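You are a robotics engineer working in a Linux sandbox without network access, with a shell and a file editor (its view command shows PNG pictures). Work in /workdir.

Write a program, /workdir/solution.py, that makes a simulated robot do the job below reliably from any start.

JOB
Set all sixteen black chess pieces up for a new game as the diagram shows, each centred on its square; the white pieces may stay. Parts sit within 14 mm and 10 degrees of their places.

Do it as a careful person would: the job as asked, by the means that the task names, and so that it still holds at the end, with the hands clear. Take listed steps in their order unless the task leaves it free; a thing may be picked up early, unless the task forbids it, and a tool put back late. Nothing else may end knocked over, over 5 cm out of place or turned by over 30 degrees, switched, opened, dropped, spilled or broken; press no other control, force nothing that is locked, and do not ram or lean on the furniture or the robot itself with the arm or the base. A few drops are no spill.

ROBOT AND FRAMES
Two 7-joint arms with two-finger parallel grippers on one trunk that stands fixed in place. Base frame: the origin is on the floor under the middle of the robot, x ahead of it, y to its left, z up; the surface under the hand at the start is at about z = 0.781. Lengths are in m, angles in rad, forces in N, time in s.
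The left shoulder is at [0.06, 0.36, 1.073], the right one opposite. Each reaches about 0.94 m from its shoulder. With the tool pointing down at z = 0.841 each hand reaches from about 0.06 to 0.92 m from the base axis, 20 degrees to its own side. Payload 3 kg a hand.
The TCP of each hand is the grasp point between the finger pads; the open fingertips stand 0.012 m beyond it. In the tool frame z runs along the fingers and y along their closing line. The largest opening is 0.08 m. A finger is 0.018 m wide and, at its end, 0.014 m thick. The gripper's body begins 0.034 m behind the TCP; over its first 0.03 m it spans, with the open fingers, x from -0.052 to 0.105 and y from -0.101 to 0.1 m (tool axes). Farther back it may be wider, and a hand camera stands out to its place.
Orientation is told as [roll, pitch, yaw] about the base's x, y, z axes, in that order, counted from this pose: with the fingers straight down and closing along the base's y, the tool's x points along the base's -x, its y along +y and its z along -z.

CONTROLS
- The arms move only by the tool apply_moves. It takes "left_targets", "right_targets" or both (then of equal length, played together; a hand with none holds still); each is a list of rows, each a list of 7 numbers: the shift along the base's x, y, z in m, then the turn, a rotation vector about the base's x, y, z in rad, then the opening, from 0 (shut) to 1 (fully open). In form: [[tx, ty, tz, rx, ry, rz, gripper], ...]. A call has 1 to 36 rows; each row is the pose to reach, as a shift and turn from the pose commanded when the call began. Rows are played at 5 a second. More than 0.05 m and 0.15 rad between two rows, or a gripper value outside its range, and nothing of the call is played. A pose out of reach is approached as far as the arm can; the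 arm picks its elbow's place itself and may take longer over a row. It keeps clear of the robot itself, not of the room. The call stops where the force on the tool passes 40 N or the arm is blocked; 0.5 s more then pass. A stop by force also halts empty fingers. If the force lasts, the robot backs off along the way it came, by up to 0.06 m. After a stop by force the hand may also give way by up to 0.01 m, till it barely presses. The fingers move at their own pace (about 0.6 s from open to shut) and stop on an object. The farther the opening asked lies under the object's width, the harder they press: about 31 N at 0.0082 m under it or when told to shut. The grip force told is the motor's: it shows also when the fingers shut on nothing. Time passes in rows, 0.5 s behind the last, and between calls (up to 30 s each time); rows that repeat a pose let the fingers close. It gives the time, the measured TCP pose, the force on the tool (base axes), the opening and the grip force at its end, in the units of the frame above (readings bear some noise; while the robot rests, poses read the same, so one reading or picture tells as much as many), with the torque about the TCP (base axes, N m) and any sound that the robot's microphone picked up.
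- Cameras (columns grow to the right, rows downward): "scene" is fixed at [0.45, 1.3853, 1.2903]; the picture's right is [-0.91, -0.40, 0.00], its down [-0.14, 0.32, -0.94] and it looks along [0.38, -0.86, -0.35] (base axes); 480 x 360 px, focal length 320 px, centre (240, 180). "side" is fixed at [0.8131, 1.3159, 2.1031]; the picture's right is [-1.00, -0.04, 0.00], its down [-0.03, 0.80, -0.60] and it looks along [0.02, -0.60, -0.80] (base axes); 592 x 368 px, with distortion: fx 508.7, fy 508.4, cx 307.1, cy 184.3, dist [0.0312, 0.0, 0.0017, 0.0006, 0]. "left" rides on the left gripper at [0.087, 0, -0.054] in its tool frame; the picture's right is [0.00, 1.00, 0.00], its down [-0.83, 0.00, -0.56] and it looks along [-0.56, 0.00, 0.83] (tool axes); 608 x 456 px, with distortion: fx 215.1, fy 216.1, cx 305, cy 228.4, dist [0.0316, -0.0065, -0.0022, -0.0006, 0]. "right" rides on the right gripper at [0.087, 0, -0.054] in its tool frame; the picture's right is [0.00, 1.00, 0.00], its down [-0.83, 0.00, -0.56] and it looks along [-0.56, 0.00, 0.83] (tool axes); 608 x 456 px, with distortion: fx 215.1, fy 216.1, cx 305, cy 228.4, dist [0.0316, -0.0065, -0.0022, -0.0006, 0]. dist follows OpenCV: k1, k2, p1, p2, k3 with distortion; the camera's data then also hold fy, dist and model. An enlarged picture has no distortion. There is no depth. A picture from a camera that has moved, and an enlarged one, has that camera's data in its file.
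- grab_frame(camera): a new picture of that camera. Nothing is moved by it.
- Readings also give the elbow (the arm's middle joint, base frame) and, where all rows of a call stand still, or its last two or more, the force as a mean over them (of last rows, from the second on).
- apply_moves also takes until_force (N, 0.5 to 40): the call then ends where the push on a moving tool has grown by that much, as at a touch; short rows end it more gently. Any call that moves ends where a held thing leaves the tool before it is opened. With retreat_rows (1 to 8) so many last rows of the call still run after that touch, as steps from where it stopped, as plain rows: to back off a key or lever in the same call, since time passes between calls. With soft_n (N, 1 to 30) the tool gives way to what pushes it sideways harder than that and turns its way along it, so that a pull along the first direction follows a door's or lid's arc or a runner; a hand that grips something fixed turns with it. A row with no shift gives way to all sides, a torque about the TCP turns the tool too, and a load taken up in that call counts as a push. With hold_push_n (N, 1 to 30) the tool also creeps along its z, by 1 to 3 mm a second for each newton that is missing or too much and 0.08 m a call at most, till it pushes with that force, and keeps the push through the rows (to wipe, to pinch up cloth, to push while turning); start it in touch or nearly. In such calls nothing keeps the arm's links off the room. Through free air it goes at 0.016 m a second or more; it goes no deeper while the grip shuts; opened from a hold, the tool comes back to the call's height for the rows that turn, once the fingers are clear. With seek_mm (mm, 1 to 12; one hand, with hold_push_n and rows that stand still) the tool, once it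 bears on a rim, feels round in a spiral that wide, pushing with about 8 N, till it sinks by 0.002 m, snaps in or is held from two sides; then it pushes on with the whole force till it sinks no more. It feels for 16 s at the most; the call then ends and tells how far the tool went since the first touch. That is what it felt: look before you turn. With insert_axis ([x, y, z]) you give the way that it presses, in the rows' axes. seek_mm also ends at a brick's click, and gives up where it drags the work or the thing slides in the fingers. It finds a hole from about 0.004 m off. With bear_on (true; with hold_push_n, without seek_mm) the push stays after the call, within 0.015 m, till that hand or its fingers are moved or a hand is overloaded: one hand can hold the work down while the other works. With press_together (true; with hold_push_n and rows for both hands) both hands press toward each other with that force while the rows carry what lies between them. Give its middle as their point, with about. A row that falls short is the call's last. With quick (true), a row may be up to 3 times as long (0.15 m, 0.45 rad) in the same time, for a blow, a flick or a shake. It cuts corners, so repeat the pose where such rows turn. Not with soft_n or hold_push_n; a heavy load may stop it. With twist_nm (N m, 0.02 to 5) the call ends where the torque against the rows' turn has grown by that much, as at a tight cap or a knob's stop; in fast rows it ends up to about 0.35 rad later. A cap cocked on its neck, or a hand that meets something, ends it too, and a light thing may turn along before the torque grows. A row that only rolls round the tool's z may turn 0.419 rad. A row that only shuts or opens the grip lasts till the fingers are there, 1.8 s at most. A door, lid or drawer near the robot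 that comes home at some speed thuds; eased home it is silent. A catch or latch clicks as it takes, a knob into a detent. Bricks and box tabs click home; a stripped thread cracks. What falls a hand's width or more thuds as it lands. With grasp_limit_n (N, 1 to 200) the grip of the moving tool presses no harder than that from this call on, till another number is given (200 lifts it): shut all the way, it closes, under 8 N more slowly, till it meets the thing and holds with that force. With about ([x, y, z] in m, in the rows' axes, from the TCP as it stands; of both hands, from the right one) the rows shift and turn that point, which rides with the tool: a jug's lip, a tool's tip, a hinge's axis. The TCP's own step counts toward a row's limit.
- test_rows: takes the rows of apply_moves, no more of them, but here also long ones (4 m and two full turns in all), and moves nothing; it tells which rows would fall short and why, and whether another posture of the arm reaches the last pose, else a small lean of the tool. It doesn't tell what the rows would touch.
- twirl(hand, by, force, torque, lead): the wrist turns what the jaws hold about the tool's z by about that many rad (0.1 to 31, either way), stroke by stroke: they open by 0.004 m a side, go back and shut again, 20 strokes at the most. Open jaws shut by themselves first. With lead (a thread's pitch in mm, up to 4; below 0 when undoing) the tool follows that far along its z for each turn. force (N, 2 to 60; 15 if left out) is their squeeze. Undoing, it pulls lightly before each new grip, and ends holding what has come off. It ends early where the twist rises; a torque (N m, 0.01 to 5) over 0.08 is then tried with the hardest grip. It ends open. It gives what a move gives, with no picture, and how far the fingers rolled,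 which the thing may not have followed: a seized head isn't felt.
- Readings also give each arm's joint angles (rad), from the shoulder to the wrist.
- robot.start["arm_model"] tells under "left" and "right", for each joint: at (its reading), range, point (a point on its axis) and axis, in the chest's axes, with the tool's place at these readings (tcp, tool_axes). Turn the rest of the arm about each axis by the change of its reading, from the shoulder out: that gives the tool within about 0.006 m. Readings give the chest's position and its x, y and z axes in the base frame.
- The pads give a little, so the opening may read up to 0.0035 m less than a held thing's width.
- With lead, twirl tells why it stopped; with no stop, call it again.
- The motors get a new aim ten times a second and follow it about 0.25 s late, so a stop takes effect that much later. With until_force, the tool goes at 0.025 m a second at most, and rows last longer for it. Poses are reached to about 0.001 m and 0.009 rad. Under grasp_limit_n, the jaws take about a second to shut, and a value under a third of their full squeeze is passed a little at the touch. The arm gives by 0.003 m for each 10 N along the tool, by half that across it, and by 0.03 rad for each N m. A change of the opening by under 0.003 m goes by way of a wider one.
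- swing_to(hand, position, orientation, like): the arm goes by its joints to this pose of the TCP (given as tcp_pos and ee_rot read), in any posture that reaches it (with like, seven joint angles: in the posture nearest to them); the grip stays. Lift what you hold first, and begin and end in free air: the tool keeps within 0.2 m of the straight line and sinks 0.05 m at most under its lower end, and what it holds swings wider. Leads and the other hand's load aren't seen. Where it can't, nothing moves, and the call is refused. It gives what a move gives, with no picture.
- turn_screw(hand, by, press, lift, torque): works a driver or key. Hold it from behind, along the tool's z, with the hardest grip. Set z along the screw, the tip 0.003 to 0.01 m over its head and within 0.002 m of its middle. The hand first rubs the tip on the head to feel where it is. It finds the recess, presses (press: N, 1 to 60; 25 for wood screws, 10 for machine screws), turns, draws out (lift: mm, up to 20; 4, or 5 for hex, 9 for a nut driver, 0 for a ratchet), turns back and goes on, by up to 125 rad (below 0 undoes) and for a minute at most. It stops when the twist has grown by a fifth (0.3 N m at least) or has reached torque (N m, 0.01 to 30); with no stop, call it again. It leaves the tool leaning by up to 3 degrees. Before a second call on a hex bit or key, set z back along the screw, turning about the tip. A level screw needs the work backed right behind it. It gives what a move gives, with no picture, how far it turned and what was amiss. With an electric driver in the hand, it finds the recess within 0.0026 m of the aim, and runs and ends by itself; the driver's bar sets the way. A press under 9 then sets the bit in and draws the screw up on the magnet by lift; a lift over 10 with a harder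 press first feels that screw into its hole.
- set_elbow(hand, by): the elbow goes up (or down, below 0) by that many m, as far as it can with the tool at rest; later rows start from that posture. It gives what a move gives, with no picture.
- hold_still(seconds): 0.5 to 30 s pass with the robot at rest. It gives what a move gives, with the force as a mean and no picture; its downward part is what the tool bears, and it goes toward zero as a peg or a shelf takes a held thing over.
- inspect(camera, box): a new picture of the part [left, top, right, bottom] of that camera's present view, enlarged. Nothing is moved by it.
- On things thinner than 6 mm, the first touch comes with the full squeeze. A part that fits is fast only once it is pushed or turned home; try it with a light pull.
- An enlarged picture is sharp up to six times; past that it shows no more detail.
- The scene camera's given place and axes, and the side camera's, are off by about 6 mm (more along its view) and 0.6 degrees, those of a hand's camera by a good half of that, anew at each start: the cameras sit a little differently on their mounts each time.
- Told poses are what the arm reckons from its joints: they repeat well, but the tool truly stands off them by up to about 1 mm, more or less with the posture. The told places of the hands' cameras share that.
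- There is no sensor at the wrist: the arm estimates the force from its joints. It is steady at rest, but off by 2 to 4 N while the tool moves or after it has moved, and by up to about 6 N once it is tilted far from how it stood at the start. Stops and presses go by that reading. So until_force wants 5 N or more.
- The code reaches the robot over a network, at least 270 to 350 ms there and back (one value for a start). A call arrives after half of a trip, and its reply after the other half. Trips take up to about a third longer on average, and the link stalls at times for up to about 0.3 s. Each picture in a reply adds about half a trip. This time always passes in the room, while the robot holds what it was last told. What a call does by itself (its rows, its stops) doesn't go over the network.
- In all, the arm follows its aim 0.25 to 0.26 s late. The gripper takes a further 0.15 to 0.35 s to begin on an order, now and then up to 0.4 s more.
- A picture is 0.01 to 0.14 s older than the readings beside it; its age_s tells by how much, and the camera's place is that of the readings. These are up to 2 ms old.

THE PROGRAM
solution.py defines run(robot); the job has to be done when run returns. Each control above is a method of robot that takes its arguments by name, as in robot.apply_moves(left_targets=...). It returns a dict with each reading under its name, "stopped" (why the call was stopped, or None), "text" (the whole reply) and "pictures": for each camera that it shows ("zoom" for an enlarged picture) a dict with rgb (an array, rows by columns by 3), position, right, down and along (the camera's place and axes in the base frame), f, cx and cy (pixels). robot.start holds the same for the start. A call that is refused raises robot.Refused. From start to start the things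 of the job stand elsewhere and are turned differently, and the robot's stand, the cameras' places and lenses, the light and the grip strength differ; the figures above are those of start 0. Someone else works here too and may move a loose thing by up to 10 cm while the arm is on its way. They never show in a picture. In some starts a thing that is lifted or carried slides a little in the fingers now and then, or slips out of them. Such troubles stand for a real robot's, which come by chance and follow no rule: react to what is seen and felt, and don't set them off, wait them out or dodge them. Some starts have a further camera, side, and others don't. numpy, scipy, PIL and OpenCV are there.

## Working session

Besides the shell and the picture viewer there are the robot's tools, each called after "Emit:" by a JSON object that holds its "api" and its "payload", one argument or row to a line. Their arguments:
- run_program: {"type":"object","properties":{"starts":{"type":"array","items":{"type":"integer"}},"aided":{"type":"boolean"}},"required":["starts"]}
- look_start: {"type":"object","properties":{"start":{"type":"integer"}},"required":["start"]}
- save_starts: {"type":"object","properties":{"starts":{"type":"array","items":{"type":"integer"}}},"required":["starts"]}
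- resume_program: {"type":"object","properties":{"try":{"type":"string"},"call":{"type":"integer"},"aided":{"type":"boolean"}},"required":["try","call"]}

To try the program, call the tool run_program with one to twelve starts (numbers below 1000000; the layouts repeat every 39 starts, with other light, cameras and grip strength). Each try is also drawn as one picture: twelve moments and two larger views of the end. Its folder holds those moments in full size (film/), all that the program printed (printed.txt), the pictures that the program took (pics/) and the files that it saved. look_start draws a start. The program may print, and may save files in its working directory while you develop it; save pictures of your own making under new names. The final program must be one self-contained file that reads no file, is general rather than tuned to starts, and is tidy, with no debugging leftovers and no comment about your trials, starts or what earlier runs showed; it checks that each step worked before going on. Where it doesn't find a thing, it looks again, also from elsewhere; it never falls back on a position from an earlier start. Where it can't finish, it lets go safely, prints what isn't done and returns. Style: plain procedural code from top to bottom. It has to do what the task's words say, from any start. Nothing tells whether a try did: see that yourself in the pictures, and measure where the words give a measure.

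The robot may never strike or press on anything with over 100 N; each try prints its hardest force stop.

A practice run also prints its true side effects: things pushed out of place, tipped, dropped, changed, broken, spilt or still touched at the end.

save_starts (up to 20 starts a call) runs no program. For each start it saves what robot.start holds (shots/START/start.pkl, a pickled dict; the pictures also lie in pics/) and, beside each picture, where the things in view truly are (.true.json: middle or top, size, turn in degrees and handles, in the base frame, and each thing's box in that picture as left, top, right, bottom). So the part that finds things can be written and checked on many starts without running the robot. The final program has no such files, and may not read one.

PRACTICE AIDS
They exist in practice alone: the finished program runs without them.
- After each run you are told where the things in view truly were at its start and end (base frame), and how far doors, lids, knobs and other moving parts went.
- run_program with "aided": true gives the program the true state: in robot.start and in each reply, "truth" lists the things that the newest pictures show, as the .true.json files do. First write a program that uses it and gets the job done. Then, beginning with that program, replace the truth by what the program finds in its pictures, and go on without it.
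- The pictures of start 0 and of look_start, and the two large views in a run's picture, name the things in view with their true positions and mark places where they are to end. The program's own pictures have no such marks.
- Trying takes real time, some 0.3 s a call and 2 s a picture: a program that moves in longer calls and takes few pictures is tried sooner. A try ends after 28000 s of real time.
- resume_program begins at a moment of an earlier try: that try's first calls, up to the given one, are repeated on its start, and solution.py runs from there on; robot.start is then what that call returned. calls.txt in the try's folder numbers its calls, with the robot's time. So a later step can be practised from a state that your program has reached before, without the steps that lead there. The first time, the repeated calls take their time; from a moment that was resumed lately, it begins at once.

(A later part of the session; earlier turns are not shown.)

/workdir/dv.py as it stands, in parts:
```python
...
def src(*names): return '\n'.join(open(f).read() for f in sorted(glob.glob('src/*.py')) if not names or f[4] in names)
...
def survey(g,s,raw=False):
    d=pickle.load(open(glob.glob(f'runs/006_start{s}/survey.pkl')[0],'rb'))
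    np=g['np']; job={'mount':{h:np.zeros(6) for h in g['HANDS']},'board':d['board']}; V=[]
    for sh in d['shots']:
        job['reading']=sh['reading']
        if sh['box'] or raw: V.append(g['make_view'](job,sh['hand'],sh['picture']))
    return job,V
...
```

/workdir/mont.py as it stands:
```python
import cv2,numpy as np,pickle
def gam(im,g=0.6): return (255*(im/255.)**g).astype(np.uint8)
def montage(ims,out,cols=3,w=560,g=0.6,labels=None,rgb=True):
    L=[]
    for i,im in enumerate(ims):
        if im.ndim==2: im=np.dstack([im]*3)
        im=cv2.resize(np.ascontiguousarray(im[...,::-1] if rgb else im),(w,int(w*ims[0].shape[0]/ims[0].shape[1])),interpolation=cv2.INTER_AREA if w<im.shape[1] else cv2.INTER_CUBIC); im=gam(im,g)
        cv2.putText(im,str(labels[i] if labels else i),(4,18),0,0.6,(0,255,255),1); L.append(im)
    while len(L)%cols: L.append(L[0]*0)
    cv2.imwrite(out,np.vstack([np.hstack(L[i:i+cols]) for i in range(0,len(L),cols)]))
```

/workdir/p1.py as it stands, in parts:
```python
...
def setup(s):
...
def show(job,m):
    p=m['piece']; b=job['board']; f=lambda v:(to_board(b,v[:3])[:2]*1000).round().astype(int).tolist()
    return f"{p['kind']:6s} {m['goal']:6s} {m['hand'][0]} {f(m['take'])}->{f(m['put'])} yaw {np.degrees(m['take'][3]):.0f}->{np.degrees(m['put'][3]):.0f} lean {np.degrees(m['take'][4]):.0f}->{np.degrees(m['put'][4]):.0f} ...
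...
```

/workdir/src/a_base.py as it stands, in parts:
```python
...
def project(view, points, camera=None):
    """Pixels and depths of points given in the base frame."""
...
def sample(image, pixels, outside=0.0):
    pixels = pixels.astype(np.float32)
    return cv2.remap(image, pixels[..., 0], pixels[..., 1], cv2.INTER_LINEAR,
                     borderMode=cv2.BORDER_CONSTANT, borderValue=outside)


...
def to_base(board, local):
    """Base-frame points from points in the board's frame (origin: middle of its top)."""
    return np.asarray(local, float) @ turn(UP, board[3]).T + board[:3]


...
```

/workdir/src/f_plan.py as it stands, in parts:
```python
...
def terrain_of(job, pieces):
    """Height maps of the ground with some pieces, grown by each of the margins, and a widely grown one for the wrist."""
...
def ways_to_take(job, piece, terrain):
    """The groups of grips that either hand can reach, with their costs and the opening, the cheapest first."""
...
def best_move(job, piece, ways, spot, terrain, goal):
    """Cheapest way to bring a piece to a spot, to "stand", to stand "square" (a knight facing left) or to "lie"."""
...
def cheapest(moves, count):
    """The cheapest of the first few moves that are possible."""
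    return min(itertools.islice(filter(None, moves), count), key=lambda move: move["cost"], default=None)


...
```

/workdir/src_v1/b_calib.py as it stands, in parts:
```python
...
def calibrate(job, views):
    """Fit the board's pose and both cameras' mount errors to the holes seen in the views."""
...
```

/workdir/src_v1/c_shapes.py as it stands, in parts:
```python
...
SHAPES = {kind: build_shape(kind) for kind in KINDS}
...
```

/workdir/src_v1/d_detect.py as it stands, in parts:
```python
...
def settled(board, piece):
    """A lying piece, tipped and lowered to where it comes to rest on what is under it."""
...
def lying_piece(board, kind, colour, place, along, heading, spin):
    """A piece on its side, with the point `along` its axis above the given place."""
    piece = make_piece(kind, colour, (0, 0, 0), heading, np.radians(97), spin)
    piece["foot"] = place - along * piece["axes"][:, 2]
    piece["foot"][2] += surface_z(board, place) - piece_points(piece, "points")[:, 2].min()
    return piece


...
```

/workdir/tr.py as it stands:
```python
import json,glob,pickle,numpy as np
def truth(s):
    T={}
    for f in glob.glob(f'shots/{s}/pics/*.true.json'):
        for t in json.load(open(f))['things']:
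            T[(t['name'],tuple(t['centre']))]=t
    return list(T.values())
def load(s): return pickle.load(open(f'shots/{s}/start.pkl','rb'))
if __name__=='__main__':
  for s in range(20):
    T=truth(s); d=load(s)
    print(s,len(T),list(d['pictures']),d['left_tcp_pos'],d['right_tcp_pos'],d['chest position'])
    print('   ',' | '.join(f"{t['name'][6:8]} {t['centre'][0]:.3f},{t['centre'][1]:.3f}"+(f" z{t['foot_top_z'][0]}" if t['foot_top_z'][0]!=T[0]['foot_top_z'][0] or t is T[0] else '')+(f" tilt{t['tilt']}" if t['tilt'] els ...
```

```bash
cd /workdir && python - <<'E'
from tr import *
d=load(0)
for j in d['arm_model']['right']['joints'] if 'joints' in d['arm_model']['right'] else d['arm_model']['right']: print(j)
print(d['arm_model']['right'].keys() if isinstance(d['arm_model']['right'],dict) else '')
E
cat > p3.py <<'E'
from p1 import *
job=setup(0); job['pieces']=[p for p in job['pieces'] if p['colour']=='white']; b=job['board']
T=terrain_of(job,job['pieces'])
for kind in sys.argv[1:]:
  for loc in [(-0.255,0.03),(-0.255,-0.135),(-0.16,0.03),(-0.16,-0.135),(-0.06,0.14)]:
    print(kind,loc)
    for hd in range(0,360,30):
        c=to_base(b,[*loc,0]); p=settled(b,lying_piece(b,kind,'black',c,SHAPES[kind]['height']/2,np.radians(hd),np.pi/2))
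        W=ways_to_take(job,p,T); spots=[to_base(b,[x,y,z]) for x,z in ((-0.255,-0.01),(-0.189,0),(-0.135,0)) for y in (-0.135,0.03,0.135)]
        m=cheapest((best_move(job,p,W,s,T,'stand') for s in spots),12)
        if m: print('    ',hd,show(job,m))
E
python p3.py pawn rook
```

```text
at
range
point
axis
slides
tcp
tool_axes
dict_keys(['at', 'range', 'point', 'axis', 'slides', 'tcp', 'tool_axes'])
pawn (-0.255, 0.03)
     90 pawn   stand  l [-255, 42]->[-135, 136] yaw 90->-105 lean -48->39 open 35 cost 7.0
     120 pawn   stand  r [-261, 40]->[-134, -136] yaw 120->120 lean -48->39 open 35 cost 4.5
     150 pawn   stand  r [-265, 36]->[-188, -136] yaw 150->150 lean -48->39 open 35 cost 4.9
     180 pawn   stand  r [-267, 30]->[-188, -136] yaw 0->-45 lean 25->-62 open 35 cost 9.0
     210 pawn   stand  l [-265, 24]->[-188, 31] yaw -150->-150 lean -48->39 open 35 cost 6.1
     240 pawn   stand  l [-261, 20]->[-134, 136] yaw -120->-120 lean -48->39 open 35 cost 5.1
     270 pawn   stand  l [-255, 18]->[-135, 136] yaw -90->-105 lean -48->39 open 35 cost 5.0
pawn (-0.255, -0.135)
     90 pawn   stand  r [-255, -123]->[-135, -136] yaw 90->105 lean -48->39 open 35 cost 4.5
     120 pawn   stand  r [-261, -125]->[-134, -136] yaw 120->120 lean -48->39 open 35 cost 4.6
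     150 pawn   stand  r [-265, -129]->[-188, -136] yaw 150->150 lean -48->39 open 35 cost 5.7
     180 pawn   stand  l [-267, -135]->[-188, 136] yaw 0->30 lean 25->-62 open 35 cost 9.3
     210 pawn   stand  l [-265, -141]->[-188, 31] yaw -150->-150 lean -48->39 open 35 cost 5.4
     240 pawn   stand  l [-261, -145]->[-134, 136] yaw -120->-120 lean -48->39 open 35 cost 5.0
     270 pawn   stand  r [-255, -147]->[-135, -136] yaw -90->105 lean -48->39 open 35 cost 6.5
     300 pawn   stand  r [-249, -145]->[-256, 31] yaw 120->120 lean 25->-62 open 35 cost 5.2
pawn (-0.16, 0.03)
     0 pawn   stand  l [-148, 30]->[-256, -136] yaw -180->-120 lean 25->-62 open 35 cost 6.3
     60 pawn   stand  l [-154, 40]->[-135, 136] yaw 60->-105 lean -48->39 open 35 cost 5.7
     90 pawn   stand  l [-160, 42]->[-255, 29] yaw -90->-90 lean 25->-62 open 35 cost 6.1
     120 pawn   stand  r [-166, 40]->[-134, -136] yaw 120->120 lean -48->39 open 35 cost 5.4
     150 pawn   stand  r [-170, 36]->[-188, -136] yaw 150->150 lean -48->39 open 35 cost 4.9
     180 pawn   stand  r [-172, 30]->[-188, -136] yaw 0->-45 lean 25->-62 open 35 cost 7.6
     210 pawn   stand  l [-170, 24]->[-188, 31] yaw -150->-150 lean -48->39 open 35 cost 6.1
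     240 pawn   stand  l [-166, 20]->[-134, 136] yaw -120->-120 lean -48->39 open 35 cost 5.1
     300 pawn   stand  r [-154, 20]->[-256, 31] yaw 120->120 lean 25->-62 open 35 cost 5.1
pawn (-0.16, -0.135)
     0 pawn   stand  r [-148, -135]->[-256, 31] yaw 180->120 lean 25->-62 open 35 cost 5.8
     60 pawn   stand  l [-154, -125]->[-135, 136] yaw 60->-105 lean -48->39 open 35 cost 6.8
     90 pawn   stand  r [-160, -123]->[-135, -136] yaw 90->105 lean -48->39 open 35 cost 5.5
     120 pawn   stand  r [-166, -125]->[-134, -136] yaw 120->120 lean -48->39 open 35 cost 4.6
     150 pawn   stand  r [-170, -129]->[-188, -136] yaw 150->150 lean -48->39 open 35 cost 5.7
     180 pawn   stand  l [-172, -135]->[-188, 136] yaw 0->30 lean 25->-62 open 35 cost 7.9
     210 pawn   stand  l [-170, -141]->[-188, 31] yaw -150->-150 lean -48->39 open 35 cost 5.4
     240 pawn   stand  l [-166, -145]->[-134, 136] yaw -120->-120 lean -48->39 open 35 cost 6.3
     270 pawn   stand  r [-160, -147]->[-255, -134] yaw 90->90 lean 25->-62 open 35 cost 5.6
     300 pawn   stand  r [-154, -145]->[-256, 31] yaw 120->120 lean 25->-62 open 35 cost 5.1
     330 pawn   stand  r [-150, -141]->[-256, 31] yaw 150->120 lean 25->-62 open 35 cost 5.3
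pawn (-0.06, 0.14)
     30 pawn   stand  l [-50, 146]->[-256, -136] yaw -150->-120 lean 25->-62 open 35 cost 7.2
     60 pawn   stand  l [-54, 150]->[-256, -136] yaw -120->-120 lean 25->-62 open 35 cost 5.6
     90 pawn   stand  l [-60, 152]->[-255, 29] yaw -90->-90 lean 25->-62 open 35 cost 5.4
     120 pawn   stand  l [-66, 150]->[-255, 29] yaw -60->-75 lean 25->-62 open 35 cost 7.3
     180 pawn   stand  r [-72, 140]->[-188, -135] yaw 180->165 lean -48->39 open 35 cost 7.5
     210 pawn   stand  l [-70, 134]->[-188, 31] yaw -150->-150 lean -48->39 open 35 cost 7.3
     240 pawn   stand  l [-66, 130]->[-134, 136] yaw -120->-120 lean -48->39 open 35 cost 5.2
     270 pawn   stand  l [-60, 128]->[-135, 136] yaw -90->-105 lean -48->39 open 35 cost 5.4
rook (-0.255, 0.03)
     0 rook   stand  l [-234, 30]->[-136, 131] yaw 0->-105 lean -42->40 open 40 cost 4.8
     30 rook   stand  l [-236, 41]->[-135, 135] yaw 30->-105 lean -42->40 open 40 cost 5.1
     90 rook   stand  r [-255, 51]->[-137, -131] yaw 90->120 lean -35->47 open 40 cost 4.5
     120 rook   stand  r [-266, 49]->[-137, -131] yaw 120->120 lean -42->40 open 40 cost 4.1
     150 rook   stand  r [-274, 41]->[-259, 32] yaw 150->150 lean -42->40 open 40 cost 4.4
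     180 rook   stand  r [-276, 30]->[-259, 31] yaw 180->165 lean -42->40 open 40 cost 7.4
     210 rook   stand  l [-274, 19]->[-259, -137] yaw -150->-150 lean -42->40 open 40 cost 5.7
     240 rook   stand  l [-266, 11]->[-137, 131] yaw -120->-120 lean -42->40 open 40 cost 4.6
     270 rook   stand  l [-255, 9]->[-136, 131] yaw -90->-105 lean -42->40 open 40 cost 4.6
     330 rook   stand  r [-236, 19]->[-135, -135] yaw -30->105 lean -42->40 open 40 cost 4.6
rook (-0.255, -0.135)
     0 rook   stand  r [-234, -135]->[-136, -131] yaw 0->105 lean -42->40 open 40 cost 4.4
     30 rook   stand  r [-236, -124]->[-135, -135] yaw 30->105 lean -42->40 open 40 cost 4.3
     90 rook   stand  r [-255, -114]->[-136, -131] yaw 90->105 lean -42->40 open 40 cost 4.1
     120 rook   stand  r [-266, -116]->[-137, -131] yaw 120->120 lean -42->40 open 40 cost 4.1
     150 rook   stand  r [-274, -124]->[-259, 32] yaw 150->150 lean -42->40 open 40 cost 5.2
     180 rook   stand  l [-276, -135]->[-259, -136] yaw -180->-165 lean -42->40 open 40 cost 7.8
     210 rook   stand  l [-274, -146]->[-259, -137] yaw -150->-150 lean -42->40 open 40 cost 4.9
     240 rook   stand  l [-266, -154]->[-137, 131] yaw -120->-120 lean -42->40 open 40 cost 4.6
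     270 rook   stand  l [-255, -156]->[-137, 131] yaw -90->-120 lean -35->47 open 40 cost 5.2
     330 rook   stand  r [-236, -146]->[-135, -135] yaw -30->105 lean -42->40 open 40 cost 4.6
rook (-0.16, 0.03)
     0 rook   stand  l [-139, 30]->[-253, -131] yaw -180->-120 lean 25->-57 open 40 cost 5.8
     60 rook   stand  l [-149, 49]->[-253, -131] yaw -120->-120 lean 25->-57 open 40 cost 5.1
     90 rook   stand  l [-160, 51]->[-255, 35] yaw -90->-90 lean 25->-57 open 40 cost 5.6
     120 rook   stand  r [-171, 49]->[-137, -131] yaw 120->120 lean -35->47 open 40 cost 4.3
     150 rook   stand  r [-179, 41]->[-259, 32] yaw 150->150 lean -42->40 open 40 cost 4.3
     180 rook   stand  r [-181, 30]->[-260, -135] yaw 0->0 lean 25->-57 open 40 cost 7.0
     210 rook   stand  l [-179, 19]->[-259, -137] yaw -150->-150 lean -42->40 open 40 cost 5.7
     240 rook   stand  l [-171, 11]->[-137, 131] yaw -120->-120 lean -42->40 open 40 cost 4.6
     300 rook   stand  r [-149, 11]->[-253, 26] yaw 120->120 lean 25->-57 open 40 cost 4.6
rook (-0.16, -0.135)
     0 rook   stand  r [-139, -135]->[-253, 26] yaw 180->120 lean 25->-57 open 40 cost 5.3
     30 rook   stand  r [-141, -124]->[-137, -131] yaw 30->120 lean -35->47 open 40 cost 8.2
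     60 rook   stand  r [-149, -116]->[-137, -131] yaw 60->120 lean -35->47 open 40 cost 5.0
     90 rook   stand  r [-160, -114]->[-137, -131] yaw 90->120 lean -35->47 open 40 cost 4.2
     120 rook   stand  r [-171, -116]->[-137, -131] yaw 120->120 lean -42->40 open 40 cost 4.1
     150 rook   stand  r [-179, -124]->[-259, 32] yaw 150->150 lean -42->40 open 40 cost 5.2
     180 rook   stand  l [-181, -135]->[-260, 30] yaw 0->0 lean 25->-57 open 40 cost 7.4
     210 rook   stand  l [-179, -146]->[-259, -137] yaw -150->-150 lean -42->40 open 40 cost 4.8
     240 rook   stand  l [-171, -154]->[-137, 131] yaw -120->-120 lean -35->47 open 40 cost 4.9
     270 rook   stand  r [-160, -156]->[-255, -137] yaw 90->90 lean 35->-47 open 40 cost 4.4
     300 rook   stand  r [-149, -154]->[-254, 28] yaw 120->120 lean 35->-47 open 40 cost 4.1
     330 rook   stand  r [-141, -146]->[-253, 26] yaw 150->120 lean 25->-57 open 40 cost 4.8
rook (-0.06, 0.14)
     30 rook   stand  l [-41, 151]->[-253, -131] yaw -150->-120 lean 25->-57 open 40 cost 7.6
     60 rook   stand  l [-49, 159]->[-254, -133] yaw -120->-120 lean 35->-47 open 40 cost 4.7
     90 rook   stand  l [-60, 161]->[-255, 32] yaw -90->-90 lean 35->-47 open 40 cost 4.6
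     120 rook   stand  l [-71, 159]->[-256, 32] yaw -60->-60 lean 35->-47 open 40 cost 6.5
     180 rook   stand  r [-81, 140]->[-259, 31] yaw 180->165 lean -42->40 open 40 cost 6.4
     210 rook   stand  r [-79, 129]->[-258, -138] yaw 30->45 lean 25->-57 open 40 cost 6.6
     240 rook   stand  l [-71, 121]->[-137, 131] yaw -120->-120 lean -35->47 open 40 cost 4.7
     270 rook   stand  l [-60, 119]->[-137, 131] yaw -90->-120 lean -35->47 open 40 cost 4.7
```

```bash
cd /workdir && python - <<'E'
from tr import *
d=load(0)
m=d['arm_model']['right']; print(m['range']); 
from mont import *
ims=[];lab=[]
for s in (5,6,7,20,23,30):
    d=load(s)
    for k in ('side','right'):
        if k in d['pictures']: ims.append(cv2.resize(np.asarray(d['pictures'][k]['rgb']),(608,420))); lab.append(f'{s} {k}')
montage(ims,'v/a.png',cols=3,w=608,labels=lab)
E
```

```text
[[-2.86234, 2.86234], [-1.72788, 1.72788], [-2.86234, 2.86234], [0.10472, 3.03687], [-2.86234, 2.86234], [-0.57596, 3.12414], [-3.64774, 2.07694]]
```

View /workdir/v/a.png

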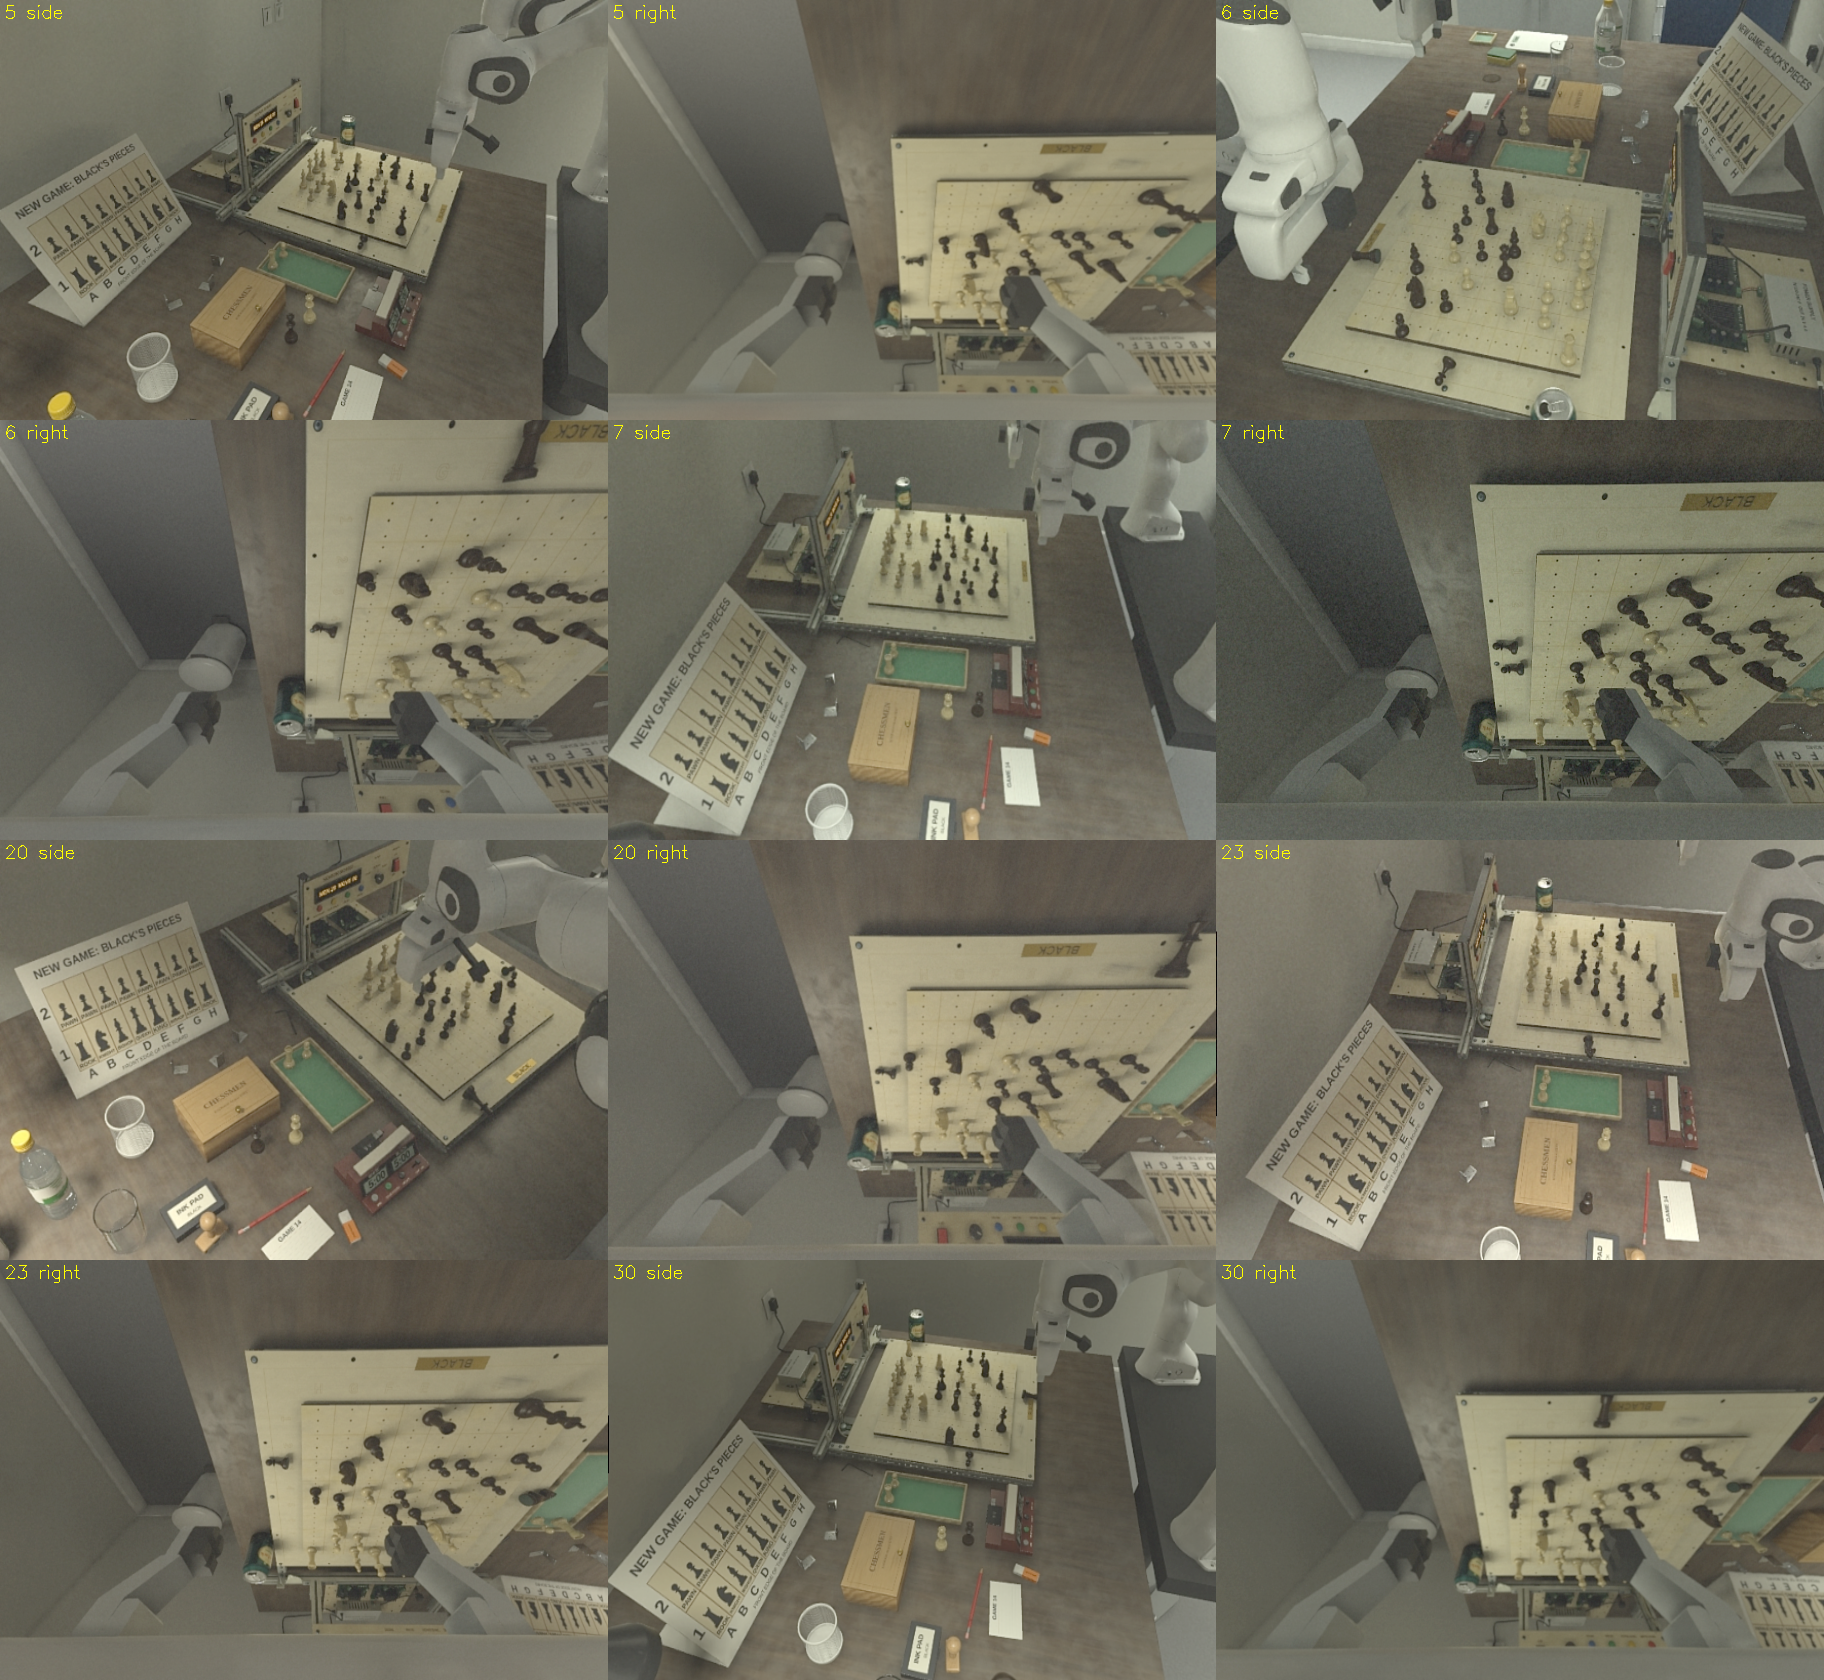

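```bash
cd /workdir && cat > o1.py <<'E'
from dv import *
exec(src('a','b','c','d','e','f'))
ims=[]
for s in (4,8,13,22,23,25,28,35):
    job,V=survey(globals(),s,True); calibrate(job,V); b=job['board']
    row=[]
    xs=np.arange(0.36,-0.42,-0.002); ys=np.arange(0.56,-0.46,-0.002)
    g=np.stack([*np.meshgrid(xs,ys,indexing='ij'),np.full((len(xs),len(ys)),-0.041)],-1); G=to_base(b,g)
    out=np.zeros((*g.shape[:2],3)); best=np.full(g.shape[:2],-1.)
    for v in V:
        px,d=project(v,G); ok=sample(v['free'].astype(np.float32),px)>0.9
        r=G-v['camera'][0]; sc=np.where(ok,-r[...,2]/np.linalg.norm(r,axis=2),-2); m=sc>best
        out[m]=sample(v['rgb'],px)[m]; best[m]=sc[m]
    out=np.ascontiguousarray(out.astype(np.uint8))
    for x in (0.09,0.14,0,-0.2945): cv2.line(out,(0,int((0.36-x)/0.002)),(600,int((0.36-x)/0.002)),(255,0,0),1)
    for y in (0.2945,-0.2945,0.3545,0.3145): cv2.line(out,(int((0.56-y)/0.002),0),(int((0.56-y)/0.002),600),(255,0,0),1)
    ims.append(out)
montage(ims,'v/a.png',cols=4,w=510)
E
python o1.py
```

```text
(no output)
```

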